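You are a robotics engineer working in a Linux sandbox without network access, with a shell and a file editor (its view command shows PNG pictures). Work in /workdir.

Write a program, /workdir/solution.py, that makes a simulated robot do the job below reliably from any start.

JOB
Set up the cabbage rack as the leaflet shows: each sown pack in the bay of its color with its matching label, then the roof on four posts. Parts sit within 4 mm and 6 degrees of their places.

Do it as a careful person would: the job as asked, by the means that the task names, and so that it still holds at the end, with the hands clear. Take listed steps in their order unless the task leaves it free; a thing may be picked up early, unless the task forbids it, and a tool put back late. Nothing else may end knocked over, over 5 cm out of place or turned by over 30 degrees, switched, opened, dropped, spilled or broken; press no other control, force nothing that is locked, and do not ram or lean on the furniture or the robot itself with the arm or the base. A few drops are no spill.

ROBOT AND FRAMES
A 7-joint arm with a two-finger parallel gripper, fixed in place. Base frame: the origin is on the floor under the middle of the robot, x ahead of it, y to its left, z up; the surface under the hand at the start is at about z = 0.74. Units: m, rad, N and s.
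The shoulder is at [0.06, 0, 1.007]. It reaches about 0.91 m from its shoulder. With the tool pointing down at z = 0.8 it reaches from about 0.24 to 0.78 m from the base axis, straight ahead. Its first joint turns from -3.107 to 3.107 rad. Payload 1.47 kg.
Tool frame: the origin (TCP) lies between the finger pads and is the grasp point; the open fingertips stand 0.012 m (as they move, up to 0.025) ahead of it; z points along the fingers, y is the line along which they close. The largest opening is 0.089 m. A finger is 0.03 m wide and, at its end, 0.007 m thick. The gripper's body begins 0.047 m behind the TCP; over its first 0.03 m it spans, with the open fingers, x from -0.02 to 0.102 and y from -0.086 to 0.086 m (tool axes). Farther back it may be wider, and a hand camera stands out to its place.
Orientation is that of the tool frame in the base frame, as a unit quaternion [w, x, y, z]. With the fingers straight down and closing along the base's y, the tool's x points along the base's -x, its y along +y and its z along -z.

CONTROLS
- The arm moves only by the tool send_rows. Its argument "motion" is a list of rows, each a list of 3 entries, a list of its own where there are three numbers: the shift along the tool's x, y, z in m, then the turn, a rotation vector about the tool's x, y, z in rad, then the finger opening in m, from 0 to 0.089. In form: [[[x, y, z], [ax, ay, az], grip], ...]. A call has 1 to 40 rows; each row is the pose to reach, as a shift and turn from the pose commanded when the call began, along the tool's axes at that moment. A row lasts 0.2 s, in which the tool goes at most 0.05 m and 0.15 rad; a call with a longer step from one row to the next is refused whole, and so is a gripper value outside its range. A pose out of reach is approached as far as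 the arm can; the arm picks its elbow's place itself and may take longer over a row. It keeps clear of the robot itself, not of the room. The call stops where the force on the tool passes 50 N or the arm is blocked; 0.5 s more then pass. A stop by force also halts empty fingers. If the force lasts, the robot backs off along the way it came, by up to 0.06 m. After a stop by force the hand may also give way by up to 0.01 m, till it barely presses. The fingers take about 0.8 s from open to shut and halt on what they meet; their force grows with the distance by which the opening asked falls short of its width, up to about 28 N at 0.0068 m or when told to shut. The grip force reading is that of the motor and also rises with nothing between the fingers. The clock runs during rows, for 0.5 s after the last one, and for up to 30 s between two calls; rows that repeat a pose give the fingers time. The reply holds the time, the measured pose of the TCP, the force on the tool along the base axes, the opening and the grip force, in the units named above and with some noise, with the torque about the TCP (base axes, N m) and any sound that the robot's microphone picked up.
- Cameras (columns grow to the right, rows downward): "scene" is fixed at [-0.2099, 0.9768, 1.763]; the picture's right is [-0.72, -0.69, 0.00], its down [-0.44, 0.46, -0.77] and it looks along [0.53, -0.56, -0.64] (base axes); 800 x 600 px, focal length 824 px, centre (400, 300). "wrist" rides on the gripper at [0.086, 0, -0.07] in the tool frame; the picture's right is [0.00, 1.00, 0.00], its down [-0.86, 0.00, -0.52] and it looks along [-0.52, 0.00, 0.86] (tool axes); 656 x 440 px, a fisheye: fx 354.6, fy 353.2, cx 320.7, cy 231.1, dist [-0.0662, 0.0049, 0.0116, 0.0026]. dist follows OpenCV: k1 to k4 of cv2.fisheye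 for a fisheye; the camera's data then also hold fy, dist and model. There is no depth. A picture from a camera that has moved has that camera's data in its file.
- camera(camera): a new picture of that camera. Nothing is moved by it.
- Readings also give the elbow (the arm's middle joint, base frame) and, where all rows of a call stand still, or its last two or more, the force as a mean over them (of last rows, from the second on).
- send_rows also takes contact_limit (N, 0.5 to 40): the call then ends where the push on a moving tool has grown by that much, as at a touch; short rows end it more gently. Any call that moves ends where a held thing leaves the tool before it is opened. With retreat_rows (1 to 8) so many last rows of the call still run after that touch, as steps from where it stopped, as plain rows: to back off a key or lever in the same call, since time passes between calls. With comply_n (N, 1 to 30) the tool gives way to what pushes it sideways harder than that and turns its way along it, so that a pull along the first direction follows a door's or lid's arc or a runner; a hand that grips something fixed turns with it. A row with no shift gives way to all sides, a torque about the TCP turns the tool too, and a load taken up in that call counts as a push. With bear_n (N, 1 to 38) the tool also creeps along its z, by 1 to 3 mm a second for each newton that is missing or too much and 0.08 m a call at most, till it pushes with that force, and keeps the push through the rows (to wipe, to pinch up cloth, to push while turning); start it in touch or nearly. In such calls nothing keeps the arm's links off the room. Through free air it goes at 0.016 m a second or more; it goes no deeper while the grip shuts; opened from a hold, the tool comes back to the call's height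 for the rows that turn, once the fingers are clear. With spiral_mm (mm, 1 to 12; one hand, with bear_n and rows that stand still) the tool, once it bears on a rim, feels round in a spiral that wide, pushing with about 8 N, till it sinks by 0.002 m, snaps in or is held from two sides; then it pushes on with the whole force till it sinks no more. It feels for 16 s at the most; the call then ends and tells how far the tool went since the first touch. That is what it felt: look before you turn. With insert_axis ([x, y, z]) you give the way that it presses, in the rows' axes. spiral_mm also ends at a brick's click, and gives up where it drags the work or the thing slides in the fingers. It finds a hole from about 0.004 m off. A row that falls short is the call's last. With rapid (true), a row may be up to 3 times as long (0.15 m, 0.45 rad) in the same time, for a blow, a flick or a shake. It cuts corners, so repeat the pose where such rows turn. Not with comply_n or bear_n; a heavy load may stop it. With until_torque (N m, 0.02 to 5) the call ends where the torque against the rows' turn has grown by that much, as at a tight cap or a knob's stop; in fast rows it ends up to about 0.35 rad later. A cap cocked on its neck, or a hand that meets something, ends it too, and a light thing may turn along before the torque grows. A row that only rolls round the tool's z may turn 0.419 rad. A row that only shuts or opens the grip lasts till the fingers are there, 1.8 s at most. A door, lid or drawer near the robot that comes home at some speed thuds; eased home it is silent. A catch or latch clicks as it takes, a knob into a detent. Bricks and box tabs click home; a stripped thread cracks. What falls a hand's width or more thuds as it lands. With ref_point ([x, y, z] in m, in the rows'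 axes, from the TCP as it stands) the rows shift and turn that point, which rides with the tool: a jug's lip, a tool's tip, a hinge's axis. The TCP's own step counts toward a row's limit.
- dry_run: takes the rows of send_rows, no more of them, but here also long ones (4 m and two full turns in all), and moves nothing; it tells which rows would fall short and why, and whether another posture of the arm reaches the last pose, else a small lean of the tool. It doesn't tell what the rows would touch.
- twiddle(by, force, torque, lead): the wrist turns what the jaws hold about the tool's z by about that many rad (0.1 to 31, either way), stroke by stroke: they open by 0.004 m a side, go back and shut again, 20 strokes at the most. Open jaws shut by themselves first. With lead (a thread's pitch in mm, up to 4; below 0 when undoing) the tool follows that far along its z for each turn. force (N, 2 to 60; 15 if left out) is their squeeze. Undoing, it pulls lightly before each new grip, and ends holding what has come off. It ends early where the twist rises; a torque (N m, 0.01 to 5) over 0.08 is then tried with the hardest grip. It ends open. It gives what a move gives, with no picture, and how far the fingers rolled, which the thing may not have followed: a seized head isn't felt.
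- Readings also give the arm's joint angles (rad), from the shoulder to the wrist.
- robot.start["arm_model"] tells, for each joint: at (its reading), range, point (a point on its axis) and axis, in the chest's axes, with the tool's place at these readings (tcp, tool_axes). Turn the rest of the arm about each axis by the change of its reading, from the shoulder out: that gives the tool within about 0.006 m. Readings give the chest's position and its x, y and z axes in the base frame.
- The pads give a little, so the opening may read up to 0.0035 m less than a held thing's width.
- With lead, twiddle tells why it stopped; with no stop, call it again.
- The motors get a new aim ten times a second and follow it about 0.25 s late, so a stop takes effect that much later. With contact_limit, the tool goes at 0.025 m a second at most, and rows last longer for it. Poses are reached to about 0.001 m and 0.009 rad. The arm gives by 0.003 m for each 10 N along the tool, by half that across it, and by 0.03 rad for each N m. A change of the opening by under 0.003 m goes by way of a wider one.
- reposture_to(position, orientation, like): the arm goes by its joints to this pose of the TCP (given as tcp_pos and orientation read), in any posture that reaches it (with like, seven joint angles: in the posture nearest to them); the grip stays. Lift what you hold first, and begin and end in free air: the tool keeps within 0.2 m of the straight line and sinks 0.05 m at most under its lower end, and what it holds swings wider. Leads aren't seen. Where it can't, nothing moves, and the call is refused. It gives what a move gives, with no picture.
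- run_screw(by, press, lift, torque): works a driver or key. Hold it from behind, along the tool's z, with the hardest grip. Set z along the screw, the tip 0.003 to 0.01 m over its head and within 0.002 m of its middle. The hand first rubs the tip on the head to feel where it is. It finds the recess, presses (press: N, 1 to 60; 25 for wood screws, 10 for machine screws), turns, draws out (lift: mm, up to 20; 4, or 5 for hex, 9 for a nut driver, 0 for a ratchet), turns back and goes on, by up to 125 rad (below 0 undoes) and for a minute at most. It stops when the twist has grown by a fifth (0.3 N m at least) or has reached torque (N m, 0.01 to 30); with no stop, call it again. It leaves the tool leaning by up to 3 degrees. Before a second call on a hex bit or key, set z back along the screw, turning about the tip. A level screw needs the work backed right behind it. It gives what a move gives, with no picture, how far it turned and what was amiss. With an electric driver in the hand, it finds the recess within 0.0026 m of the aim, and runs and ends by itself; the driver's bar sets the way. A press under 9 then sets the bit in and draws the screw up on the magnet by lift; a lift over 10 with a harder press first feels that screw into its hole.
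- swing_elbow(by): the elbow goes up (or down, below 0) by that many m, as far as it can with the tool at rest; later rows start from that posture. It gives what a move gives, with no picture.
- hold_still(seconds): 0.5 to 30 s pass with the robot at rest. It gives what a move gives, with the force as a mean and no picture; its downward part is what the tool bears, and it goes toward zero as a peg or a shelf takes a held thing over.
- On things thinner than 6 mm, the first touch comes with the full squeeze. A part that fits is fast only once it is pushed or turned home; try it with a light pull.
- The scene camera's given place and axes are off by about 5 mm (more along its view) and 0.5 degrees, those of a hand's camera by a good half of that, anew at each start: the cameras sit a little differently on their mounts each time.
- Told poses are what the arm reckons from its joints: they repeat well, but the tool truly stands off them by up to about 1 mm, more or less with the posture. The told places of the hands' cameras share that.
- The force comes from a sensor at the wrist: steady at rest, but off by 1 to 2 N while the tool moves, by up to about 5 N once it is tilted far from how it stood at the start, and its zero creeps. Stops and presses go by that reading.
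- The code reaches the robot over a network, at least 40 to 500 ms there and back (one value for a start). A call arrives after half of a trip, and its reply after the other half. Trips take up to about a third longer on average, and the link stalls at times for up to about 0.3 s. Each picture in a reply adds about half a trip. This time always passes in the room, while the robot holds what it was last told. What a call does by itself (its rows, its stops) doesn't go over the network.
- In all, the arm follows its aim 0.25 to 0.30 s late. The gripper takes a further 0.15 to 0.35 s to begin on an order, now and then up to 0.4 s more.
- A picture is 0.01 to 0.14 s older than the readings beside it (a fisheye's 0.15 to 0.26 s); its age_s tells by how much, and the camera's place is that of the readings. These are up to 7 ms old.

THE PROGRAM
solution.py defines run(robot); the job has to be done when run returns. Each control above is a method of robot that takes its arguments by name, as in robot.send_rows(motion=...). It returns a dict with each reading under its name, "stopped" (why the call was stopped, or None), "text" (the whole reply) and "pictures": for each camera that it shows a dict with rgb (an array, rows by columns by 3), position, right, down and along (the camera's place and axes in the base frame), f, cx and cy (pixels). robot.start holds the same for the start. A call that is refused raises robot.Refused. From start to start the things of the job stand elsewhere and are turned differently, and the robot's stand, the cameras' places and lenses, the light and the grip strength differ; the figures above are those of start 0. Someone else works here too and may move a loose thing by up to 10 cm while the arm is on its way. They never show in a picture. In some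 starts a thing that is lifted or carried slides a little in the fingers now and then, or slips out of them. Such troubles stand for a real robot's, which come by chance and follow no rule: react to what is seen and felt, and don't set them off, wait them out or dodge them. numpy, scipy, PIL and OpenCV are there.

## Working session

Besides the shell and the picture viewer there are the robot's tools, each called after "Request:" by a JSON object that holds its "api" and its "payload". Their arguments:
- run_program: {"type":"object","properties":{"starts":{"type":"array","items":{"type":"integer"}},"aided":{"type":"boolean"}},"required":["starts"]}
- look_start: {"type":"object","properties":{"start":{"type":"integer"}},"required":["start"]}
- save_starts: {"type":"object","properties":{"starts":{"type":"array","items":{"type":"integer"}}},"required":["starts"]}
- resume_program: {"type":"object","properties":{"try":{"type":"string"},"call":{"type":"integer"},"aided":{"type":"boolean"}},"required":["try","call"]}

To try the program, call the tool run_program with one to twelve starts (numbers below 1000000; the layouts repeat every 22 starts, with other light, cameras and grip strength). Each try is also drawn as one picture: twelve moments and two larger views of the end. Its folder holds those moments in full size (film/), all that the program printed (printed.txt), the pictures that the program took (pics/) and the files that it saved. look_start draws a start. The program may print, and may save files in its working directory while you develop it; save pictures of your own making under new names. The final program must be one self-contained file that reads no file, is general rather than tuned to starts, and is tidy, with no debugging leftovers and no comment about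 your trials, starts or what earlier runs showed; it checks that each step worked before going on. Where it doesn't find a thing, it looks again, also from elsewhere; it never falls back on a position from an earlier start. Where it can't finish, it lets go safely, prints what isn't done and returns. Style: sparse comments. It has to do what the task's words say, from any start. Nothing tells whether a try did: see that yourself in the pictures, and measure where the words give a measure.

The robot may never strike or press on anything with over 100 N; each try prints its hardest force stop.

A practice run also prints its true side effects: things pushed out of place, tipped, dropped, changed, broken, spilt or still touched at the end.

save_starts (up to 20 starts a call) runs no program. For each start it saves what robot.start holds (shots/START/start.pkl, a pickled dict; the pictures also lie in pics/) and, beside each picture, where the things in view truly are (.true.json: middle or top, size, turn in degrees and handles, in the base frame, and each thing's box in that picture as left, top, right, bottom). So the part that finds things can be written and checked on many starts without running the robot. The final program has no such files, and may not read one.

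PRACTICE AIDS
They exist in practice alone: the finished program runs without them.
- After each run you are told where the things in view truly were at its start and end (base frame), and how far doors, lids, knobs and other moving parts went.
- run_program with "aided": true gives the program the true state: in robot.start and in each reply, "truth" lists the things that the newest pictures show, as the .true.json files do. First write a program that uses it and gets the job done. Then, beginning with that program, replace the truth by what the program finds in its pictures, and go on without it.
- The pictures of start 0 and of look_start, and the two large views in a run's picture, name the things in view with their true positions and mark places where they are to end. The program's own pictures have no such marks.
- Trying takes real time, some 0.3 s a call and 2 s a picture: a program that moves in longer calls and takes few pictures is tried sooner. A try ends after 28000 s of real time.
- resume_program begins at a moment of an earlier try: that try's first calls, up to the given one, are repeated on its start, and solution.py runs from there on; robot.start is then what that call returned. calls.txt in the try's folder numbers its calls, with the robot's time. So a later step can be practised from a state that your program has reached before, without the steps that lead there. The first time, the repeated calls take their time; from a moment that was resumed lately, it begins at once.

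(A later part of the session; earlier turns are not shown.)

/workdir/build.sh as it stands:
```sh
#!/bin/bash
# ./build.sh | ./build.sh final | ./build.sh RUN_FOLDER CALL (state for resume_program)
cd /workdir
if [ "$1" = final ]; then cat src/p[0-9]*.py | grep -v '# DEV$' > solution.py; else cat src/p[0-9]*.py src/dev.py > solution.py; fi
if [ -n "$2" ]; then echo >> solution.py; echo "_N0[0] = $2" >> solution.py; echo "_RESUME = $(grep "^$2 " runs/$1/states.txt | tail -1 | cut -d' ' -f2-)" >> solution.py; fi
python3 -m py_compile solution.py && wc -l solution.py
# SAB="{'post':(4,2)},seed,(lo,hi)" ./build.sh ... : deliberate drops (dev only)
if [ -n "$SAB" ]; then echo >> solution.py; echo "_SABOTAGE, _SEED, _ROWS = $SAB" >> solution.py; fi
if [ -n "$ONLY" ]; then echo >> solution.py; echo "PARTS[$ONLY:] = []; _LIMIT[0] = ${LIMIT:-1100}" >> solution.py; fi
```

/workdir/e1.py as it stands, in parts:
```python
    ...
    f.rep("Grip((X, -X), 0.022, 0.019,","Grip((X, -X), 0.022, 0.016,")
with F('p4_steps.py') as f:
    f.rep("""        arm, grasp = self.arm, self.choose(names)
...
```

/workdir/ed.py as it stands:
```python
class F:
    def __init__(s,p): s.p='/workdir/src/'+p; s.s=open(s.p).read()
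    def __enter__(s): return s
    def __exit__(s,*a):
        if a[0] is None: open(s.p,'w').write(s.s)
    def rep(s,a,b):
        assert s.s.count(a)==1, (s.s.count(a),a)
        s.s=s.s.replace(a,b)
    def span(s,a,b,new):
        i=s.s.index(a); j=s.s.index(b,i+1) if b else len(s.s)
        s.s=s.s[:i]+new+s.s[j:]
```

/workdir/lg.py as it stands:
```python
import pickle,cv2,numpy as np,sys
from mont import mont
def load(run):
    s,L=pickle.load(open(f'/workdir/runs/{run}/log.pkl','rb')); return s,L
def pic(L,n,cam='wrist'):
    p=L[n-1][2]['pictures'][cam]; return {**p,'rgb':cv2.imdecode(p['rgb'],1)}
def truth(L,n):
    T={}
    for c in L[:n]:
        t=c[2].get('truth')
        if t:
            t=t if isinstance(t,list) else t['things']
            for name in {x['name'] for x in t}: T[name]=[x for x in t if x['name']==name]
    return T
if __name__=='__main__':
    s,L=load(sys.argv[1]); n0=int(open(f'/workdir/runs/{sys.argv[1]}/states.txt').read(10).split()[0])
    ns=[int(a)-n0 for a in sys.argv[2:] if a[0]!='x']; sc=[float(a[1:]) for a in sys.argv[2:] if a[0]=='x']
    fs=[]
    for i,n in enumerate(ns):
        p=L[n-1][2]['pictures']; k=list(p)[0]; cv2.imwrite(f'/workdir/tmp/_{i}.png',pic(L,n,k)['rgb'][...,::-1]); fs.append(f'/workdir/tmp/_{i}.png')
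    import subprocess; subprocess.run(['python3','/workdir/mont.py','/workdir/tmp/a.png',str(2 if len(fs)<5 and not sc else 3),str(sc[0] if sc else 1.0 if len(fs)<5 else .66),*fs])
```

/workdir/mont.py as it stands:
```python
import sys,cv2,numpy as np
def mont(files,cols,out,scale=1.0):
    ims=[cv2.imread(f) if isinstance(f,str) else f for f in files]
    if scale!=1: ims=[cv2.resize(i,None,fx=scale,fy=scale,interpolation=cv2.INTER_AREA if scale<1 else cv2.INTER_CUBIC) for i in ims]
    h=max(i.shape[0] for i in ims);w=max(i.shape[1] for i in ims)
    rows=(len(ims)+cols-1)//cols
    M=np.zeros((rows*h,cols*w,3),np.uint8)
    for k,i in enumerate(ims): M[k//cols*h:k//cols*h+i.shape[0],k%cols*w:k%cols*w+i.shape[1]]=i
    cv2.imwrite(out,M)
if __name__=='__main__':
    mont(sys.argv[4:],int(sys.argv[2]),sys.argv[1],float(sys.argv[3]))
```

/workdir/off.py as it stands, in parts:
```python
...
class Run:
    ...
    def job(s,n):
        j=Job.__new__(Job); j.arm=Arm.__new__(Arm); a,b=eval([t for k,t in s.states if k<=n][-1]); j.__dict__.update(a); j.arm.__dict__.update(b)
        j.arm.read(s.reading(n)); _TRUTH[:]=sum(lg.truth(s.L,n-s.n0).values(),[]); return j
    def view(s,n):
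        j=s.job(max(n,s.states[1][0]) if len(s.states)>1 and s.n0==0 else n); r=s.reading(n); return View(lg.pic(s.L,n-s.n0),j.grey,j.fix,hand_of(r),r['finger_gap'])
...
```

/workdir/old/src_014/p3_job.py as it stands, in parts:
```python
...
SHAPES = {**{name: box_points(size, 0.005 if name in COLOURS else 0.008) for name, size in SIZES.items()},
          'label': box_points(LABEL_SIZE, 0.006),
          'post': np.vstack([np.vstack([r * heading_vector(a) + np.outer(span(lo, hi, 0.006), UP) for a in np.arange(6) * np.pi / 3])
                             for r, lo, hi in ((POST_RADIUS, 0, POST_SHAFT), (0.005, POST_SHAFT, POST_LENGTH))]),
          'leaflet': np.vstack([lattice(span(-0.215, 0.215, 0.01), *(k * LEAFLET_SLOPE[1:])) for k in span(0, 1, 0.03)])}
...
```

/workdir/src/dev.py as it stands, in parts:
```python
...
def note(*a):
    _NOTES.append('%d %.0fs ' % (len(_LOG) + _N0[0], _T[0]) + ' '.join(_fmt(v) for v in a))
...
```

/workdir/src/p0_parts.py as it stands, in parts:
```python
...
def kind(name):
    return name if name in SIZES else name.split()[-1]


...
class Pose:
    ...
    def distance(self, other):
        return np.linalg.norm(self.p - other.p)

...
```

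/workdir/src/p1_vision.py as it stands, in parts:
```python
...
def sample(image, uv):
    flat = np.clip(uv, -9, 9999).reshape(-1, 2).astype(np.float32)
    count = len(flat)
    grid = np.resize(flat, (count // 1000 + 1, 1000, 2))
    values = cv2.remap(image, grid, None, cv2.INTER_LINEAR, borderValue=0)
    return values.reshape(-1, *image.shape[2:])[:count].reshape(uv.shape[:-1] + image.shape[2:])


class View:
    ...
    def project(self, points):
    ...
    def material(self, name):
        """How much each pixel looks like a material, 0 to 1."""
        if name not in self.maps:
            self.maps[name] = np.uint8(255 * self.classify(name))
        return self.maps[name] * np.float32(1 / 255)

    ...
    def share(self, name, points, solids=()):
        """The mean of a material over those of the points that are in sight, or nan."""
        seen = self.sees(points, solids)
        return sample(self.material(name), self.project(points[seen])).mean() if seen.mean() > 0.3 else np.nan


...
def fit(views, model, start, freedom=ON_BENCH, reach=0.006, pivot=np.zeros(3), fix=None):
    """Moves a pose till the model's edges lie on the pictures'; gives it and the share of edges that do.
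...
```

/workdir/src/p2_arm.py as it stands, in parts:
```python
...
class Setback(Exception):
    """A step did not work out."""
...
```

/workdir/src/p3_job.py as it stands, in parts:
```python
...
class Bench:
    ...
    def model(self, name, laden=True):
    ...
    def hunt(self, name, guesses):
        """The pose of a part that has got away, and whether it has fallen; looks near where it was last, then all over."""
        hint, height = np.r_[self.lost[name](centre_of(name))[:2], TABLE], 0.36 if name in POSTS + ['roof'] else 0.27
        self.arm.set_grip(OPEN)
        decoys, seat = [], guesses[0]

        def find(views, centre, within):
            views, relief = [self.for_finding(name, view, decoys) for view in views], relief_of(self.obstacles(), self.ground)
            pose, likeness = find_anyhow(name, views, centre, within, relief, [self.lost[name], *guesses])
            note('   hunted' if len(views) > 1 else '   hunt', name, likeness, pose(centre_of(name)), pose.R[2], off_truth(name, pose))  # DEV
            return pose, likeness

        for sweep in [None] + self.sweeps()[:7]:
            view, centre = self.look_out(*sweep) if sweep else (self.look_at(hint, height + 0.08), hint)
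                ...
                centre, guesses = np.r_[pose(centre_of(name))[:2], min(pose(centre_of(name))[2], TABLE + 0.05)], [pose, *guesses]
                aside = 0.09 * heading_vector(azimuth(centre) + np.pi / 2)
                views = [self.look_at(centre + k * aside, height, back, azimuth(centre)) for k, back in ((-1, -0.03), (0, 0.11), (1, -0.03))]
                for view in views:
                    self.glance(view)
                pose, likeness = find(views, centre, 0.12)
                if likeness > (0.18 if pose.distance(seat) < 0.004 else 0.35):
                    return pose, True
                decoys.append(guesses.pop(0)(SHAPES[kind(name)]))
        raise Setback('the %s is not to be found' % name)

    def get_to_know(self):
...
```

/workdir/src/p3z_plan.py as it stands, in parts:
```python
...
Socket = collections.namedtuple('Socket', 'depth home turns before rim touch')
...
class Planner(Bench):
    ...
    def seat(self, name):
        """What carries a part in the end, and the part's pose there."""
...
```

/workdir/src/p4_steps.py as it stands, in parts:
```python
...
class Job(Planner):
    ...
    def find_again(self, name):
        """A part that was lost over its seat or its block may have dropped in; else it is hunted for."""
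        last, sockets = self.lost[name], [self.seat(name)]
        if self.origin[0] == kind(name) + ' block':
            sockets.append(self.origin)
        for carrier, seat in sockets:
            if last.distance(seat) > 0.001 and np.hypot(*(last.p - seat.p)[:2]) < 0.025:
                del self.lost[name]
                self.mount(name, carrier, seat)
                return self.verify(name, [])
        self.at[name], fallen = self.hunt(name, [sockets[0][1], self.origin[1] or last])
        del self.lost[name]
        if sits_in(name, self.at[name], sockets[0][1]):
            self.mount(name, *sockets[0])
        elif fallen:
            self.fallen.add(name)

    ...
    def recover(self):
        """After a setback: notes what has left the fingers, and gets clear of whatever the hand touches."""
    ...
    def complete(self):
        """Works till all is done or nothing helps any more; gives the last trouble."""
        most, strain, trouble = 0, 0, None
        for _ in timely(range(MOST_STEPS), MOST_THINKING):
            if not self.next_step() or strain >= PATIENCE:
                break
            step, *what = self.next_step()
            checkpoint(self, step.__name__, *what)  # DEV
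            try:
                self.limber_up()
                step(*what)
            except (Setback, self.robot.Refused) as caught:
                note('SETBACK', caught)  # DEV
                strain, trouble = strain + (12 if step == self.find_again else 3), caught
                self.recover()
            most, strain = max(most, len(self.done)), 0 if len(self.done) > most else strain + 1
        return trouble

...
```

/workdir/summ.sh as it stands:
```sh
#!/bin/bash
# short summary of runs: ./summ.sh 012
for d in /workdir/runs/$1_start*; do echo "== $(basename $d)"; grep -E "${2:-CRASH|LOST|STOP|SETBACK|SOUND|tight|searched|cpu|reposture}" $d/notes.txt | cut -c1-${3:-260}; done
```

```bash
cd /workdir && python3 - <<'E'
from ed import F
with F('p3_job.py') as f:
    f.rep("        decoys, seat = [], guesses[0]\n","        decoys, seat, best = [], guesses[0], (0.2, None)\n")
    f.rep("""                decoys.append(guesses.pop(0)(SHAPES[kind(name)]))
        raise Setback('the %s is not to be found' % name)
""","""                best = max(best, (likeness, pose), key=lambda found: found[0])
                decoys.append(guesses.pop(0)(SHAPES[kind(name)]))
        if best[1] is None:
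            raise Setback('the %s is not to be found' % name)
        return best[1], True
""")
with F('p4_steps.py') as f:
    f.rep("""        for carrier, seat in sockets:
            if last.distance(seat) > 0.001 and np.hypot(*(last.p - seat.p)[:2]) < 0.025:
""","""        for (carrier, seat), near in zip(sockets, (0.025, 0.1)):
            if last.distance(seat) > 0.001 and np.hypot(*(last.p - seat.p)[:2]) < near:
""")
    f.rep("""            except (Setback, self.robot.Refused) as caught:
                note('SETBACK', caught)  # DEV
                strain, trouble = strain + (12 if step == self.find_again else 3), caught
                self.recover()
""","""            except Exception as caught:
                note('SETBACK', caught) if isinstance(caught, (Setback, self.robot.Refused)) else note('CRASH', repr(caught), [(f.name, f.lineno) for f in traceback.extract_tb(caught.__traceback__)])  # DEV
                strain, trouble = strain + (12 if step == self.find_again else 3), caught
                with contextlib.suppress(Setback, self.robot.Refused):
                    self.recover()
""")
E
sed -n '/def find_again/,/def read_labels/p' src/p4_steps.py | head -14; ./build.sh
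```

```text
    def find_again(self, name):
        """A part that was lost over its seat or its block may have dropped in; else it is hunted for."""
        last, sockets = self.lost[name], [self.seat(name)]
        if self.origin[0] == kind(name) + ' block':
            sockets.append(self.origin)
        for (carrier, seat), near in zip(sockets, (0.025, 0.1)):
            if last.distance(seat) > 0.001 and np.hypot(*(last.p - seat.p)[:2]) < near:
                del self.lost[name]
                self.mount(name, carrier, seat)
                return self.verify(name, [])
        self.at[name], fallen = self.hunt(name, [sockets[0][1], self.origin[1] or last])
        del self.lost[name]
        if sits_in(name, self.at[name], sockets[0][1]):
            self.mount(name, *sockets[0])
2223 solution.py
```

Request:
{"api": "run_program", "payload": {"starts": [100,101,102,103,104,105,106,107,110,111,112,113], "aided": true}}

```text
start 100: the program ran to its end; ended at 633 s after 309 calls; force stops 0; side effects: none; picture: runs/034_start100/film.png
truly, at the start (base frame, m): rack base middle [0.538, 0.074, 0.76], turned -95.0 degrees; green cell pack middle [0.62, 0.44, 0.769], turned -93.0 degrees; green stake label middle [0.397, -0.26, 0.796], turned -91.0 degrees; red cell pack middle [0.412, 0.604, 0.769], turned 62.0 degrees; red stake label middle [0.398, -0.164, 0.796], turned -91.0 degrees; yellow cell pack middle [0.326, 0.39, 0.769], turned 11.0 degrees; yellow stake label middle [0.396, -0.292, 0.796], turned -91.0 degrees; blue cell pack middle [0.594, 0.343, 0.769], turned -70.0 degrees; blue stake label middle [0.395, -0.196, 0.796], turned -91.0 degrees; purple cell pack middle [0.471, 0.433, 0.769], turned -10.0 degrees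; purple stake label middle [0.395, -0.227, 0.796], turned -91.0 degrees; roof post middle [0.712, -0.159, 0.849], turned -106.0 degrees; roof post middle [0.699, -0.205, 0.849], turned -106.0 degrees; roof post middle [0.686, -0.252, 0.849], turned -106.0 degrees; roof post middle [0.672, -0.298, 0.849], turned -106.0 degrees; rack roof middle [0.35, 0.062, 0.757], turned -91.0 degrees
truly, at the end (base frame, m): rack base middle [0.538, 0.074, 0.76], turned -95.0 degrees; green cell pack middle [0.548, 0.188, 0.779], turned -95.0 degrees; red cell pack middle [0.544, 0.13, 0.779], turned -95.0 degrees; yellow cell pack middle [0.538, 0.073, 0.779], turned -95.0 degrees; blue cell pack middle [0.534, 0.015, 0.779], turned -95.0 degrees; blue stake label middle [0.577, 0.01, 0.822], turned -95.0 degrees; purple cell pack middle [0.529, -0.043, 0.779], turned -95.0 degrees; purple stake label middle [0.572, -0.047, 0.822], turned -95.0 degrees; roof post middle [0.576, -0.086, 0.853], turned -95.0 degrees; roof post middle [0.602, 0.225, 0.853], turned 10.0 degrees; roof post middle [0.498, 0.234, 0.853], turned -35.0 degrees; roof post middle [0.473, -0.077, 0.853], turned -95.0 degrees; rack roof middle [0.539, 0.075, 0.952], turned -95.0 degrees; leaflet middle [0.814, 0.13, 0.873], turned -84.0 degrees
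The cabbage rack is set up.

start 101: the program ran to its end; ended at 753 s after 353 calls; force stops 0; side effects: none; picture: runs/034_start101/film.png
truly, at the start (base frame, m): rack base middle [0.546, 0.042, 0.76], turned -96.0 degrees; green cell pack middle [0.505, 0.369, 0.769], turned -92.0 degrees; green stake label middle [0.355, -0.303, 0.796], turned -91.0 degrees; red cell pack middle [0.348, 0.276, 0.769], turned -74.0 degrees; red stake label middle [0.357, -0.207, 0.796], turned -91.0 degrees; yellow cell pack middle [0.641, 0.481, 0.769], turned -95.0 degrees; yellow stake label middle [0.354, -0.335, 0.796], turned -91.0 degrees; blue cell pack middle [0.545, 0.286, 0.769], turned 102.0 degrees; blue stake label middle [0.354, -0.239, 0.796], turned -91.0 degrees; purple cell pack middle [0.35, 0.433, 0.769], turned 76.0 degrees; purple stake label middle [0.353, -0.271, 0.796], turned -91.0 degrees; roof post middle [0.594, -0.24, 0.849], turned -118.0 degrees; roof post middle [0.571, -0.283, 0.849], turned -118.0 degrees; roof post middle [0.548, -0.325, 0.849], turned -118.0 degrees; roof post middle [0.525, -0.367, 0.849], turned -118.0 degrees; rack roof middle [0.343, 0.038, 0.757], turned -89.0 degrees
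truly, at the end (base frame, m): rack base middle [0.546, 0.042, 0.76], turned -96.0 degrees; green cell pack middle [0.559, 0.158, 0.779], turned -97.0 degrees; red cell pack middle [0.552, 0.1, 0.779], turned -96.0 degrees; yellow cell pack middle [0.546, 0.043, 0.779], turned -95.0 degrees; blue cell pack middle [0.54, -0.016, 0.779], turned -95.0 degrees; purple cell pack middle [0.536, -0.075, 0.779], turned -96.0 degrees; purple stake label middle [0.579, -0.08, 0.822], turned -96.0 degrees; roof post middle [0.582, -0.119, 0.853], turned -111.0 degrees; roof post middle [0.613, 0.192, 0.853], turned -6.0 degrees; roof post middle [0.51, 0.202, 0.853], turned -33.0 degrees; roof post middle [0.479, -0.108, 0.853], turned -96.0 degrees; rack roof middle [0.547, 0.042, 0.952], turned -96.0 degrees; leaflet middle [0.821, 0.082, 0.873], turned -86.0 degrees
The cabbage rack is set up.

start 102: the program ran to its end; ended at 686 s after 339 calls; force stops 0; side effects: none; picture: runs/034_start102/film.png
truly, at the start (base frame, m): rack base middle [0.617, 0.144, 0.76], turned -102.0 degrees; green cell pack middle [0.726, 0.54, 0.769], turned -89.0 degrees; green stake label middle [0.404, -0.197, 0.796], turned -96.0 degrees; red cell pack middle [0.454, 0.385, 0.769], turned -89.0 degrees; red stake label middle [0.414, -0.102, 0.796], turned -96.0 degrees; yellow cell pack middle [0.508, 0.5, 0.769], turned 17.0 degrees; yellow stake label middle [0.401, -0.229, 0.796], turned -96.0 degrees; blue cell pack middle [0.637, 0.435, 0.769], turned 29.0 degrees; blue stake label middle [0.408, -0.134, 0.796], turned -96.0 degrees; purple cell pack middle [0.385, 0.508, 0.769], turned 149.0 degrees; purple stake label middle [0.405, -0.165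, 0.796], turned -96.0 degrees; roof post middle [0.618, -0.105, 0.849], turned -113.0 degrees; roof post middle [0.6, -0.149, 0.849], turned -113.0 degrees; roof post middle [0.581, -0.193, 0.849], turned -113.0 degrees; roof post middle [0.562, -0.237, 0.849], turned -113.0 degrees; rack roof middle [0.416, 0.153, 0.757], turned -93.0 degrees
truly, at the end (base frame, m): rack base middle [0.617, 0.144, 0.76], turned -102.0 degrees; green cell pack middle [0.641, 0.256, 0.779], turned -102.0 degrees; green stake label middle [0.683, 0.246, 0.822], turned 79.0 degrees; red cell pack middle [0.628, 0.201, 0.779], turned -101.0 degrees; yellow cell pack middle [0.618, 0.145, 0.779], turned -102.0 degrees; blue cell pack middle [0.605, 0.088, 0.779], turned -102.0 degrees; purple cell pack middle [0.594, 0.031, 0.779], turned -102.0 degrees; roof post middle [0.534, 0.002, 0.853], turned -99.0 degrees; roof post middle [0.597, 0.308, 0.853], turned -88.0 degrees; roof post middle [0.636, -0.019, 0.853], turned -117.0 degrees; roof post middle [0.699, 0.286, 0.853], turned -89.0 degrees; rack roof middle [0.617, 0.144, 0.952], turned -101.0 degrees; leaflet middle [0.846, 0.186, 0.873], turned -91.0 degrees
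The cabbage rack is set up.

start 103: the program ran to its end; ended at 624 s after 329 calls; force stops 0; side effects: none; picture: runs/034_start103/film.png
truly, at the start (base frame, m): rack base middle [0.437, 0.401, 0.76], turned -46.0 degrees; green cell pack middle [0.254, 0.587, 0.769], turned -62.0 degrees; green stake label middle [0.568, 0.069, 0.796], turned -68.0 degrees; red cell pack middle [0.13, 0.424, 0.769], turned 120.0 degrees; red stake label middle [0.531, 0.158, 0.796], turned -68.0 degrees; yellow cell pack middle [0.091, 0.619, 0.769], turned -13.0 degrees; yellow stake label middle [0.58, 0.04, 0.796], turned -68.0 degrees; blue cell pack middle [0.139, 0.8, 0.769], turned -68.0 degrees; blue stake label middle [0.541, 0.128, 0.796], turned -68.0 degrees; purple cell pack middle [0.044, 0.505, 0.769], turned -125.0 degrees; purple stake label middle [0.553, 0.098, 0.796], turned -68.0 degrees; roof post middle [0.617, 0.198, 0.849], turned -41.0 degrees; roof post middle [0.654, 0.166, 0.849], turned -41.0 degrees; roof post middle [0.69, 0.135, 0.849], turned -41.0 degrees; roof post middle [0.727, 0.104, 0.849], turned -41.0 degrees; rack roof middle [0.309, 0.273, 0.757], turned -51.0 degrees
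truly, at the end (base frame, m): rack base middle [0.437, 0.401, 0.76], turned -46.0 degrees; green cell pack middle [0.357, 0.483, 0.779], turned -46.0 degrees; green stake label middle [0.389, 0.513, 0.822], turned -46.0 degrees; red cell pack middle [0.397, 0.445, 0.779], turned -46.0 degrees; red stake label middle [0.428, 0.476, 0.822], turned 135.0 degrees; yellow cell pack middle [0.44, 0.401, 0.779], turned -46.0 degrees; yellow stake label middle [0.47, 0.431, 0.822], turned -46.0 degrees; blue cell pack middle [0.479, 0.36, 0.779], turned -46.0 degrees; blue stake label middle [0.511, 0.39, 0.822], turned -46.0 degrees; purple cell pack middle [0.519, 0.317, 0.779], turned -46.0 degrees; purple stake label middle [0.55, 0.346, 0.822], turned -46.0 degrees; roof post middle [0.366, 0.549, 0.853], turned -1.0 degrees; roof post middle [0.583, 0.326, 0.853], turned -31.0 degrees; roof post middle [0.291, 0.477, 0.853], turned -1.0 degrees; roof post middle [0.508, 0.252, 0.853], turned -16.0 degrees; rack roof middle [0.437, 0.402, 0.952], turned -46.0 degrees
The cabbage rack is set up.

start 104: the program ran to its end; ended at 587 s after 313 calls; force stops 0; side effects: none; picture: runs/034_start104/film.png
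truly, at the start (base frame, m): rack base middle [0.545, 0.187, 0.76], turned -89.0 degrees; green cell pack middle [0.507, 0.581, 0.769], turned -104.0 degrees; green stake label middle [0.348, -0.115, 0.796], turned -87.0 degrees; red cell pack middle [0.35, 0.437, 0.769], turned -100.0 degrees; red stake label middle [0.343, -0.019, 0.796], turned -87.0 degrees; yellow cell pack middle [0.54, 0.719, 0.769], turned -77.0 degrees; yellow stake label middle [0.349, -0.147, 0.796], turned -87.0 degrees; blue cell pack middle [0.591, 0.439, 0.769], turned -87.0 degrees; blue stake label middle [0.342, -0.051, 0.796], turned -87.0 degrees; purple cell pack middle [0.348, 0.606, 0.769], turned 26.0 degrees; purple stake label middle [0.344, -0.083, 0.796], turned -87.0 degrees; roof post middle [0.557, -0.05, 0.849], turned -83.0 degrees; roof post middle [0.563, -0.098, 0.849], turned -83.0 degrees; roof post middle [0.568, -0.146, 0.849], turned -83.0 degrees; roof post middle [0.574, -0.193, 0.849], turned -83.0 degrees; rack roof middle [0.363, 0.203, 0.757], turned -85.0 degrees
truly, at the end (base frame, m): rack base middle [0.545, 0.187, 0.76], turned -89.0 degrees; green cell pack middle [0.542, 0.303, 0.779], turned -89.0 degrees; green stake label middle [0.586, 0.303, 0.822], turned 91.0 degrees; red cell pack middle [0.542, 0.246, 0.779], turned -90.0 degrees; yellow cell pack middle [0.545, 0.188, 0.779], turned -88.0 degrees; blue cell pack middle [0.544, 0.129, 0.779], turned -88.0 degrees; purple cell pack middle [0.546, 0.072, 0.779], turned -88.0 degrees; roof post middle [0.594, 0.344, 0.853], turned -27.0 degrees; roof post middle [0.599, 0.033, 0.853], turned -58.0 degrees; roof post middle [0.489, 0.342, 0.853], turned -29.0 degrees; roof post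 middle [0.495, 0.03, 0.853], turned -59.0 degrees; rack roof middle [0.545, 0.187, 0.952], turned -89.0 degrees; leaflet middle [0.788, 0.108, 0.873], turned -84.0 degrees
The cabbage rack is set up.

start 105: the program ran to its end; ended at 634 s after 322 calls; force stops 0; side effects: none; picture: runs/034_start105/film.png
truly, at the start (base frame, m): rack base middle [0.662, 0.159, 0.76], turned -92.0 degrees; green cell pack middle [0.694, 0.498, 0.769], turned -88.0 degrees; green stake label middle [0.579, -0.163, 0.796], turned -90.0 degrees; red cell pack middle [0.433, 0.384, 0.769], turned -87.0 degrees; red stake label middle [0.58, -0.067, 0.796], turned -90.0 degrees; yellow cell pack middle [0.596, 0.609, 0.769], turned -109.0 degrees; yellow stake label middle [0.579, -0.195, 0.796], turned -90.0 degrees; blue cell pack middle [0.722, 0.417, 0.769], turned -110.0 degrees; blue stake label middle [0.577, -0.099, 0.796], turned -90.0 degrees; purple cell pack middle [0.457, 0.503, 0.769], turned -137.0 degrees; purple stake label middle [0.577, -0.131, 0.796], turned -90.0 degrees; roof post middle [0.671, -0.107, 0.849], turned -74.0 degrees; roof post middle [0.684, -0.153, 0.849], turned -74.0 degrees; roof post middle [0.698, -0.199, 0.849], turned -74.0 degrees; roof post middle [0.711, -0.245, 0.849], turned -74.0 degrees; rack roof middle [0.461, 0.165, 0.757], turned -92.0 degrees
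truly, at the end (base frame, m): rack base middle [0.662, 0.159, 0.76], turned -92.0 degrees; green cell pack middle [0.665, 0.274, 0.779], turned -93.0 degrees; red cell pack middle [0.663, 0.216, 0.779], turned -92.0 degrees; yellow cell pack middle [0.663, 0.158, 0.779], turned -92.0 degrees; blue cell pack middle [0.659, 0.099, 0.779], turned -92.0 degrees; purple cell pack middle [0.657, 0.042, 0.779], turned -92.0 degrees; purple stake label middle [0.7, 0.042, 0.822], turned -92.0 degrees; roof post middle [0.719, 0.313, 0.853], turned -31.0 degrees; roof post middle [0.708, 0.001, 0.853], turned -62.0 degrees; roof post middle [0.615, 0.317, 0.853], turned -32.0 degrees; roof post middle [0.604, 0.005, 0.853], turned -61.0 degrees; rack roof middle [0.663, 0.159, 0.952], turned -92.0 degrees
The cabbage rack is set up.

start 106: the program ran to its end; ended at 649 s after 306 calls; force stops 0; side effects: none; picture: runs/034_start106/film.png
truly, at the start (base frame, m): rack base middle [0.609, 0.192, 0.76], turned -77.0 degrees; green cell pack middle [0.664, 0.538, 0.769], turned -79.0 degrees; green stake label middle [0.436, -0.145, 0.796], turned -92.0 degrees; red cell pack middle [0.41, 0.422, 0.769], turned -60.0 degrees; red stake label middle [0.44, -0.049, 0.796], turned -92.0 degrees; yellow cell pack middle [0.51, 0.644, 0.769], turned -31.0 degrees; yellow stake label middle [0.435, -0.177, 0.796], turned -92.0 degrees; blue cell pack middle [0.613, 0.459, 0.769], turned -80.0 degrees; blue stake label middle [0.436, -0.081, 0.796], turned -92.0 degrees; purple cell pack middle [0.407, 0.563, 0.769], turned 171.0 degrees; purple stake label middle [0.435, -0.113, 0.796], turned -92.0 degrees; roof post middle [0.633, -0.09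, 0.849], turned -113.0 degrees; roof post middle [0.614, -0.134, 0.849], turned -113.0 degrees; roof post middle [0.595, -0.178, 0.849], turned -113.0 degrees; roof post middle [0.576, -0.222, 0.849], turned -113.0 degrees; rack roof middle [0.398, 0.178, 0.757], turned -88.0 degrees
truly, at the end (base frame, m): rack base middle [0.61, 0.192, 0.76], turned -77.0 degrees; green cell pack middle [0.583, 0.306, 0.779], turned -76.0 degrees; green stake label middle [0.624, 0.317, 0.822], turned -77.0 degrees; red cell pack middle [0.596, 0.247, 0.779], turned -76.0 degrees; red stake label middle [0.638, 0.257, 0.822], turned -76.0 degrees; yellow cell pack middle [0.61, 0.191, 0.779], turned -77.0 degrees; blue cell pack middle [0.624, 0.134, 0.779], turned -77.0 degrees; purple cell pack middle [0.635, 0.079, 0.779], turned -76.0 degrees; roof post middle [0.594, 0.028, 0.853], turned -106.0 degrees; roof post middle [0.523, 0.332, 0.853], turned -77.0 degrees; roof post middle [0.695, 0.051, 0.853], turned -107.0 degrees; roof post middle [0.625, 0.355, 0.853], turned -77.0 degrees; rack roof middle [0.61, 0.192, 0.952], turned -77.0 degrees; leaflet middle [0.856, 0.204, 0.873], turned -93.0 degrees
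The cabbage rack is set up.

start 107: the program ran to its end; ended at 816 s after 380 calls; force stops 0; side effects: none; picture: runs/034_start107/film.png
truly, at the start (base frame, m): rack base middle [0.612, 0.099, 0.76], turned -90.0 degrees; green cell pack middle [0.61, 0.408, 0.769], turned -97.0 degrees; green stake label middle [0.493, -0.27, 0.796], turned -91.0 degrees; red cell pack middle [0.452, 0.329, 0.769], turned 74.0 degrees; red stake label middle [0.494, -0.174, 0.796], turned -91.0 degrees; yellow cell pack middle [0.593, 0.54, 0.769], turned 114.0 degrees; yellow stake label middle [0.492, -0.302, 0.796], turned -91.0 degrees; blue cell pack middle [0.597, 0.342, 0.769], turned 91.0 degrees; blue stake label middle [0.491, -0.206, 0.796], turned -91.0 degrees; purple cell pack middle [0.414, 0.505, 0.769], turned 11.0 degrees; purple stake label middle [0.491, -0.238, 0.796], turned -91.0 degrees; roof post middle [0.619, -0.201, 0.849], turned -104.0 degrees; roof post middle [0.607, -0.247, 0.849], turned -104.0 degrees; roof post middle [0.596, -0.294, 0.849], turned -104.0 degrees; roof post middle [0.584, -0.34, 0.849], turned -104.0 degrees; rack roof middle [0.431, 0.087, 0.757], turned -94.0 degrees
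truly, at the end (base frame, m): rack base middle [0.612, 0.099, 0.76], turned -90.0 degrees; green cell pack middle [0.612, 0.214, 0.779], turned -91.0 degrees; green stake label middle [0.655, 0.212, 0.822], turned 90.0 degrees; red cell pack middle [0.612, 0.156, 0.779], turned -90.0 degrees; red stake label middle [0.654, 0.155, 0.822], turned -90.0 degrees; yellow cell pack middle [0.611, 0.099, 0.779], turned -90.0 degrees; yellow stake label middle [0.654, 0.1, 0.822], turned -90.0 degrees; blue cell pack middle [0.611, 0.042, 0.779], turned -90.0 degrees; purple cell pack middle [0.611, -0.018, 0.779], turned -90.0 degrees; roof post middle [0.664, 0.255, 0.853], turned -45.0 degrees; roof post middle [0.663, -0.057, 0.853], turned -75.0 degrees; roof post middle [0.56, 0.255, 0.853], turned -27.0 degrees; roof post middle [0.559, -0.057, 0.853], turned -77.0 degrees; rack roof middle [0.613, 0.1, 0.952], turned -90.0 degrees; leaflet middle [0.828, 0.184, 0.873], turned -95.0 degrees
The cabbage rack is set up.

start 110: the program ran to its end; ended at 644 s after 326 calls; force stops 0; side effects: none; picture: runs/034_start110/film.png
truly, at the start (base frame, m): rack base middle [0.547, 0.089, 0.76], turned -95.0 degrees; green cell pack middle [0.6, 0.431, 0.769], turned 80.0 degrees; green stake label middle [0.403, -0.245, 0.796], turned -119.0 degrees; red cell pack middle [0.388, 0.521, 0.769], turned 84.0 degrees; red stake label middle [0.45, -0.161, 0.796], turned -119.0 degrees; yellow cell pack middle [0.659, 0.564, 0.769], turned 53.0 degrees; yellow stake label middle [0.387, -0.273, 0.796], turned -119.0 degrees; blue cell pack middle [0.582, 0.323, 0.769], turned -81.0 degrees; blue stake label middle [0.432, -0.188, 0.796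], turned -119.0 degrees; purple cell pack middle [0.427, 0.364, 0.769], turned 177.0 degrees; purple stake label middle [0.416, -0.215, 0.796], turned -119.0 degrees; roof post middle [0.624, -0.166, 0.849], turned -68.0 degrees; roof post middle [0.642, -0.211, 0.849], turned -68.0 degrees; roof post middle [0.66, -0.255, 0.849], turned -68.0 degrees; roof post middle [0.678, -0.299, 0.849], turned -68.0 degrees; rack roof middle [0.347, 0.102, 0.757], turned -90.0 degrees
truly, at the end (base frame, m): rack base middle [0.547, 0.089, 0.76], turned -95.0 degrees; green cell pack middle [0.559, 0.204, 0.779], turned -94.0 degrees; red cell pack middle [0.553, 0.146, 0.779], turned -95.0 degrees; yellow cell pack middle [0.549, 0.088, 0.779], turned -95.0 degrees; blue cell pack middle [0.54, 0.031, 0.779], turned -95.0 degrees; purple cell pack middle [0.536, -0.027, 0.779], turned -95.0 degrees; purple stake label middle [0.58, -0.029, 0.822], turned -95.0 degrees; roof post middle [0.613, 0.239, 0.853], turned -20.0 degrees; roof post middle [0.584, -0.072, 0.853], turned -50.0 degrees; roof post middle [0.509, 0.249, 0.853], turned -20.0 degrees; roof post middle [0.48, -0.061, 0.853], turned -50.0 degrees; rack roof middle [0.548, 0.089, 0.952], turned -95.0 degrees; leaflet middle [0.798, 0.129, 0.873], turned -92.0 degrees
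The cabbage rack is set up.

start 111: the program ran to its end; ended at 722 s after 355 calls; force stops 0; side effects: none; picture: runs/034_start111/film.png
truly, at the start (base frame, m): rack base middle [0.615, 0.179, 0.76], turned -85.0 degrees; green cell pack middle [0.636, 0.527, 0.769], turned 107.0 degrees; green stake label middle [0.45, -0.135, 0.796], turned -57.0 degrees; red cell pack middle [0.493, 0.448, 0.769], turned -134.0 degrees; red stake label middle [0.397, -0.055, 0.796], turned -57.0 degrees; yellow cell pack middle [0.67, 0.635, 0.769], turned -91.0 degrees; yellow stake label middle [0.467, -0.162, 0.796], turned -57.0 degrees; blue cell pack middle [0.632, 0.442, 0.769], turned -89.0 degrees; blue stake label middle [0.412, -0.083, 0.796], turned -57.0 degrees; purple cell pack middle [0.425, 0.623, 0.769], turned 22.0 degrees; purple stake label middle [0.43, -0.11, 0.796], turned -57.0 degrees; roof post middle [0.624, -0.078, 0.849], turned -73.0 degrees; roof post middle [0.638, -0.124, 0.849], turned -73.0 degrees; roof post middle [0.652, -0.17, 0.849], turned -73.0 degrees; roof post middle [0.666, -0.216, 0.849], turned -73.0 degrees; rack roof middle [0.407, 0.18, 0.757], turned -94.0 degrees
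truly, at the end (base frame, m): rack base middle [0.615, 0.179, 0.76], turned -85.0 degrees; green cell pack middle [0.605, 0.293, 0.779], turned -85.0 degrees; green stake label middle [0.649, 0.296, 0.822], turned 95.0 degrees; red cell pack middle [0.612, 0.236, 0.779], turned -85.0 degrees; red stake label middle [0.655, 0.241, 0.822], turned 96.0 degrees; yellow cell pack middle [0.616, 0.177, 0.779], turned -85.0 degrees; blue cell pack middle [0.622, 0.12, 0.779], turned -85.0 degrees; purple cell pack middle [0.628, 0.063, 0.779], turned -85.0 degrees; roof post middle [0.653, 0.339, 0.853], turned -25.0 degrees; roof post middle [0.681, 0.028, 0.853], turned -54.0 degrees; roof post middle [0.549, 0.329, 0.853], turned -25.0 degrees; roof post middle [0.578, 0.018, 0.853], turned -54.0 degrees; rack roof middle [0.616, 0.18, 0.952], turned -85.0 degrees; leaflet middle [0.822, 0.148, 0.873], turned -90.0 degrees
The cabbage rack is set up.

start 112: the program ran to its end; ended at 684 s after 321 calls; force stops 0; side effects: none; picture: runs/034_start112/film.png
truly, at the start (base frame, m): rack base middle [0.638, 0.131, 0.76], turned -94.0 degrees; green cell pack middle [0.805, 0.398, 0.769], turned 13.0 degrees; green stake label middle [0.422, -0.201, 0.796], turned -83.0 degrees; red cell pack middle [0.568, 0.493, 0.769], turned 18.0 degrees; red stake label middle [0.41, -0.105, 0.796], turned -83.0 degrees; yellow cell pack middle [0.702, 0.536, 0.769], turned -102.0 degrees; yellow stake label middle [0.426, -0.232, 0.796], turned -83.0 degrees; blue cell pack middle [0.629, 0.363, 0.769], turned -91.0 degrees; blue stake label middle [0.411, -0.138, 0.796], turned -83.0 degrees; purple cell pack middle [0.409, 0.531, 0.769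], turned 21.0 degrees; purple stake label middle [0.416, -0.169, 0.796], turned -83.0 degrees; roof post middle [0.582, -0.141, 0.849], turned -59.0 degrees; roof post middle [0.607, -0.182, 0.849], turned -59.0 degrees; roof post middle [0.632, -0.223, 0.849], turned -59.0 degrees; roof post middle [0.656, -0.264, 0.849], turned -59.0 degrees; rack roof middle [0.403, 0.152, 0.757], turned -88.0 degrees
truly, at the end (base frame, m): rack base middle [0.638, 0.131, 0.76], turned -94.0 degrees; green cell pack middle [0.648, 0.246, 0.779], turned -95.0 degrees; green stake label middle [0.691, 0.241, 0.822], turned 85.0 degrees; red cell pack middle [0.642, 0.191, 0.779], turned -95.0 degrees; red stake label middle [0.685, 0.186, 0.822], turned -94.0 degrees; yellow cell pack middle [0.639, 0.13, 0.779], turned -94.0 degrees; blue cell pack middle [0.635, 0.072, 0.779], turned -94.0 degrees; purple cell pack middle [0.631, 0.017, 0.779], turned -94.0 degrees; roof post middle [0.702, 0.283, 0.853], turned -18.0 degrees; roof post middle [0.678, -0.028, 0.853], turned -50.0 degrees; roof post middle [0.598, 0.29, 0.853], turned -19.0 degrees; roof post middle [0.574, -0.021, 0.853], turned -35.0 degrees; rack roof middle [0.639, 0.13, 0.952], turned -95.0 degrees; leaflet middle [0.867, 0.094, 0.873], turned -94.0 degrees
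The cabbage rack is set up.

start 113: the program ran to its end; ended at 664 s after 325 calls; force stops 0; side effects: none; picture: runs/034_start113/film.png
truly, at the start (base frame, m): rack base middle [0.615, 0.122, 0.76], turned -88.0 degrees; green cell pack middle [0.53, 0.532, 0.769], turned -179.0 degrees; green stake label middle [0.486, -0.203, 0.796], turned -94.0 degrees; red cell pack middle [0.411, 0.412, 0.769], turned -87.0 degrees; red stake label middle [0.493, -0.107, 0.796], turned -94.0 degrees; yellow cell pack middle [0.724, 0.578, 0.769], turned 81.0 degrees; yellow stake label middle [0.484, -0.235, 0.796], turned -94.0 degrees; blue cell pack middle [0.63, 0.351, 0.769], turned -93.0 degrees; blue stake label middle [0.488, -0.139, 0.796], turned -94.0 degrees; purple cell pack middle [0.442, 0.561, 0.769], turned 179.0 degrees; purple stake label middle [0.486, -0.171, 0.796], turned -94.0 degrees; roof post middle [0.605, -0.131, 0.849], turned -99.0 degrees; roof post middle [0.598, -0.179, 0.849], turned -99.0 degrees; roof post middle [0.59, -0.226, 0.849], turned -99.0 degrees; roof post middle [0.583, -0.274, 0.849], turned -99.0 degrees; rack roof middle [0.416, 0.169, 0.757], turned -93.0 degrees
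truly, at the end (base frame, m): rack base middle [0.615, 0.122, 0.76], turned -88.0 degrees; green cell pack middle [0.612, 0.237, 0.779], turned -89.0 degrees; green stake label middle [0.655, 0.238, 0.822], turned -88.0 degrees; red cell pack middle [0.615, 0.18, 0.779], turned -88.0 degrees; yellow cell pack middle [0.617, 0.121, 0.779], turned -88.0 degrees; blue cell pack middle [0.62, 0.062, 0.779], turned -88.0 degrees; purple cell pack middle [0.622, 0.005, 0.779], turned -88.0 degrees; roof post middle [0.661, 0.279, 0.853], turned -42.0 degrees; roof post middle [0.674, -0.032, 0.853], turned -72.0 degrees; roof post middle [0.557, 0.275, 0.853], turned -27.0 degrees; roof post middle [0.569, -0.037, 0.853], turned -73.0 degrees; rack roof middle [0.616, 0.122, 0.952], turned -88.0 degrees
The cabbage rack is set up.
```

```bash
cd /workdir; ./summ.sh 034 "CRASH|LOST|SETBACK|SOUND|tight|searched|refused|DROP" 150; n=$(grep "STEP pick \['roof" runs/034_start111/notes.txt | head -1 | cut -d' ' -f1); python3 lg.py 034_start111 $n x1; python3 -c "
import cv2
im=cv2.imread('tmp/_0.png'); cv2.imwrite('tmp/a.png',cv2.resize(im[90:300,130:530],None,fx=3,fy=3,interpolation=cv2.INTER_CUBIC))"
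```

```text
== 034_start100
215 445s    tight way -0.00199 [-0.0048 0.0093] [0.577 0.225 1.01]
== 034_start101
141 302s    SOUND ['thud']
141 302s SETBACK the arm was stopped on its way
142 303s LOST blue label [0.517 -0.0705 0.834]
== 034_start102
27 62s SETBACK the arm was stopped on its way
28 63s LOST red pack [0.454 0.384 0.77]
== 034_start103
63 122s    searched rack 1.56 [1.08 0.537 0.0022]
138 258s    searched rack 0.487 [-0.166 -0.397 0.0005]
142 268s    searched rack 0.534 [0.923 -0.114 0.0007]
== 034_start104
83 157s    searched yellow pack 1.85 [0.455 -7.01 -0.0001]
== 034_start105
== 034_start106
== 034_start107
11 36s    searched rack 0.7 [0.956 -5.56 -0.0001]
13 39s    searched rack 0.692 [0.107 -5.55 -0.0003]
15 42s    searched rack 1.77 [0.786 -6.31 -0.0002]
26 72s    searched yellow pack 0.734 [0.476 0.56 0]
105 236s SETBACK the arm was stopped on its way
106 238s LOST yellow pack [0.607 0.479 0.836]
118 270s    searched yellow pack 0.719 [-0.3 0.0574 0.0001]
119 272s SETBACK the yellow pack is not where it was
127 282s    searched yellow pack 0.702 [-1.1 -0.124 -0.0004]
128 285s SETBACK the yellow pack is not where it was
136 295s    searched yellow pack 0.7 [0.264 0.41 0.0005]
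137 297s SETBACK the yellow pack is not where it was
145 307s    searched yellow pack 0.733 [0.0633 0.194 -0.0004]
146 310s SETBACK the yellow pack is not where it was
== 034_start110
81 169s    searched rack 0.546 [-1.22 0.258 0.0014]
== 034_start111
22 59s    searched red pack 1.8 [-67.1 52.1 0.0001]
94 198s SETBACK the arm was stopped on its way
141 289s SETBACK the fingers met something on the way to the green pack
== 034_start112
== 034_start113
92 181s    searched yellow pack 1.83 [-7.39 -5.64 0.0001]
155 311s    searched rack 1.51 [1.65 0.262 -0.001]
```

View /workdir/tmp/a.png

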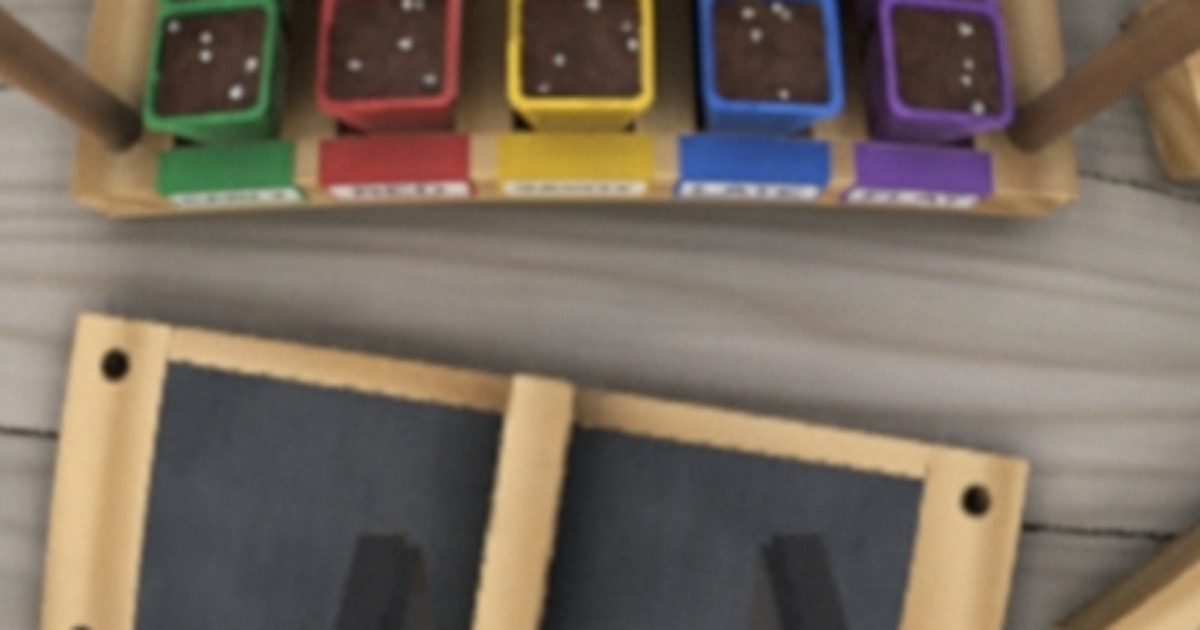

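```bash
cd /workdir && grep -E "yellow pack" runs/034_start107/notes.txt | grep -E "measure|searched" | cut -c1-130 | sed -n '1,14p'; grep -E "^(13[4-9]|14[01]) " runs/034_start111/notes.txt | cut -c1-200; python3 - <<'E'
from off import *
r=Run('034_start107'); v=r.view(118); j=r.job(118); m=j.model('yellow pack'); p,q=fit([v],m,j.at['yellow pack'])
print([(mat,round(v.share(mat,p(pts)),2)) for w,mat,pts in m.probes])
im=np.clip(v.image*150,0,255).astype(np.uint8)[...,::-1]
g=lambda k: cv2.cvtColor(np.uint8(255*v.material(k)),cv2.COLOR_GRAY2BGR)
cv2.imwrite('tmp/a.png',np.hstack([x[:, 130:520] for x in (im,g('yellow'),g('soil'))]))
uv=v.project(p(m.probes[1][2])); print(np.round([sample(v.a,uv).mean(),sample(v.b,uv).mean(),sample(v.value,uv).mean()],2))
E
```

```text
26 72s    measure yellow pack 0 1 0.633 [0.478 0.561 0] 0.149 T[1.0 1.5 0.0 y0.7 t0]
26 72s    searched yellow pack 0.734 [0.476 0.56 0]
99 224s    measure yellow pack 0 0.954 0.929 [-0.0905 -0.215 0.0001] -0.17 T[0.4 0.7 0.0 y0.4 t0]
102 229s    measure yellow pack 0 0.954 0.786 [-0.177 0.2 -0.0003] -0.0234 T[0.2 0.9 -0.0 y0.4 t0]
115 265s    measure yellow pack 0 0.954 0.814 [0.0862 0.687 -0] -0.119 T[0.3 0.7 -0.0 y-0.2 t0]
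118 270s    measure yellow pack 0 0.963 0.647 [-0.276 -0.0016 0] 0.0538 T[-0.0 0.7 -0.0 y-0.2 t0]
118 270s    searched yellow pack 0.719 [-0.3 0.0574 0.0001]
122 275s    measure yellow pack 0 0.954 0.917 [0.398 -0.0248 0.0001] 0.0307 T[0.7 0.7 0.0 y-0.2 t0]
124 278s    measure yellow pack 0 0.977 0.841 [-0.0866 0.0176 0.0002] -0.0101 T[0.6 0.7 0.0 y-0.2 t0]
127 282s    measure yellow pack 0 0.965 0.637 [-0.952 -0.348 -0.0002] 0.0208 T[-0.4 0.4 0.0 y-0.2 t0]
127 282s    searched yellow pack 0.702 [-1.1 -0.124 -0.0004]
131 288s    measure yellow pack 0 0.978 0.898 [0.139 -0.324 0.0001] -0.0539 T[0.7 0.4 0.0 y-0.2 t0]
133 290s    measure yellow pack 0 0.943 0.816 [-0.203 0.342 0.0001] 0.016 T[0.5 0.7 0.0 y-0.2 t0]
136 295s    measure yellow pack 0 0.934 0.63 [0.235 0.391 0.001] -0.0158 T[0.7 1.1 0.0 y-0.2 t0]
135 278s    seated yellow pack 0.954 [0.0538 0.574 0.737] 0.284 True T[1.3 -0.5 0.7 y0.4 t0]
135 278s STEP pick ['green pack']
135 278s    plan green pack 0 0.002 [0 0 56.8] [5.25 0 -0] 0.042 False
138 283s    measure green pack 0 0.874 0.991 [0.553 0.0795 0] 0.166 T[0.6 -0.5 -0.0 y0.4 t0]
141 289s SETBACK the fingers met something on the way to the green pack
[('yellow rim', np.float32(0.73)), ('soil', np.float32(0.57)), ('yellow', np.float32(0.3)), ('yellow rim', np.float32(1.0))]
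[ 0.23 -0.44  0.52]
```

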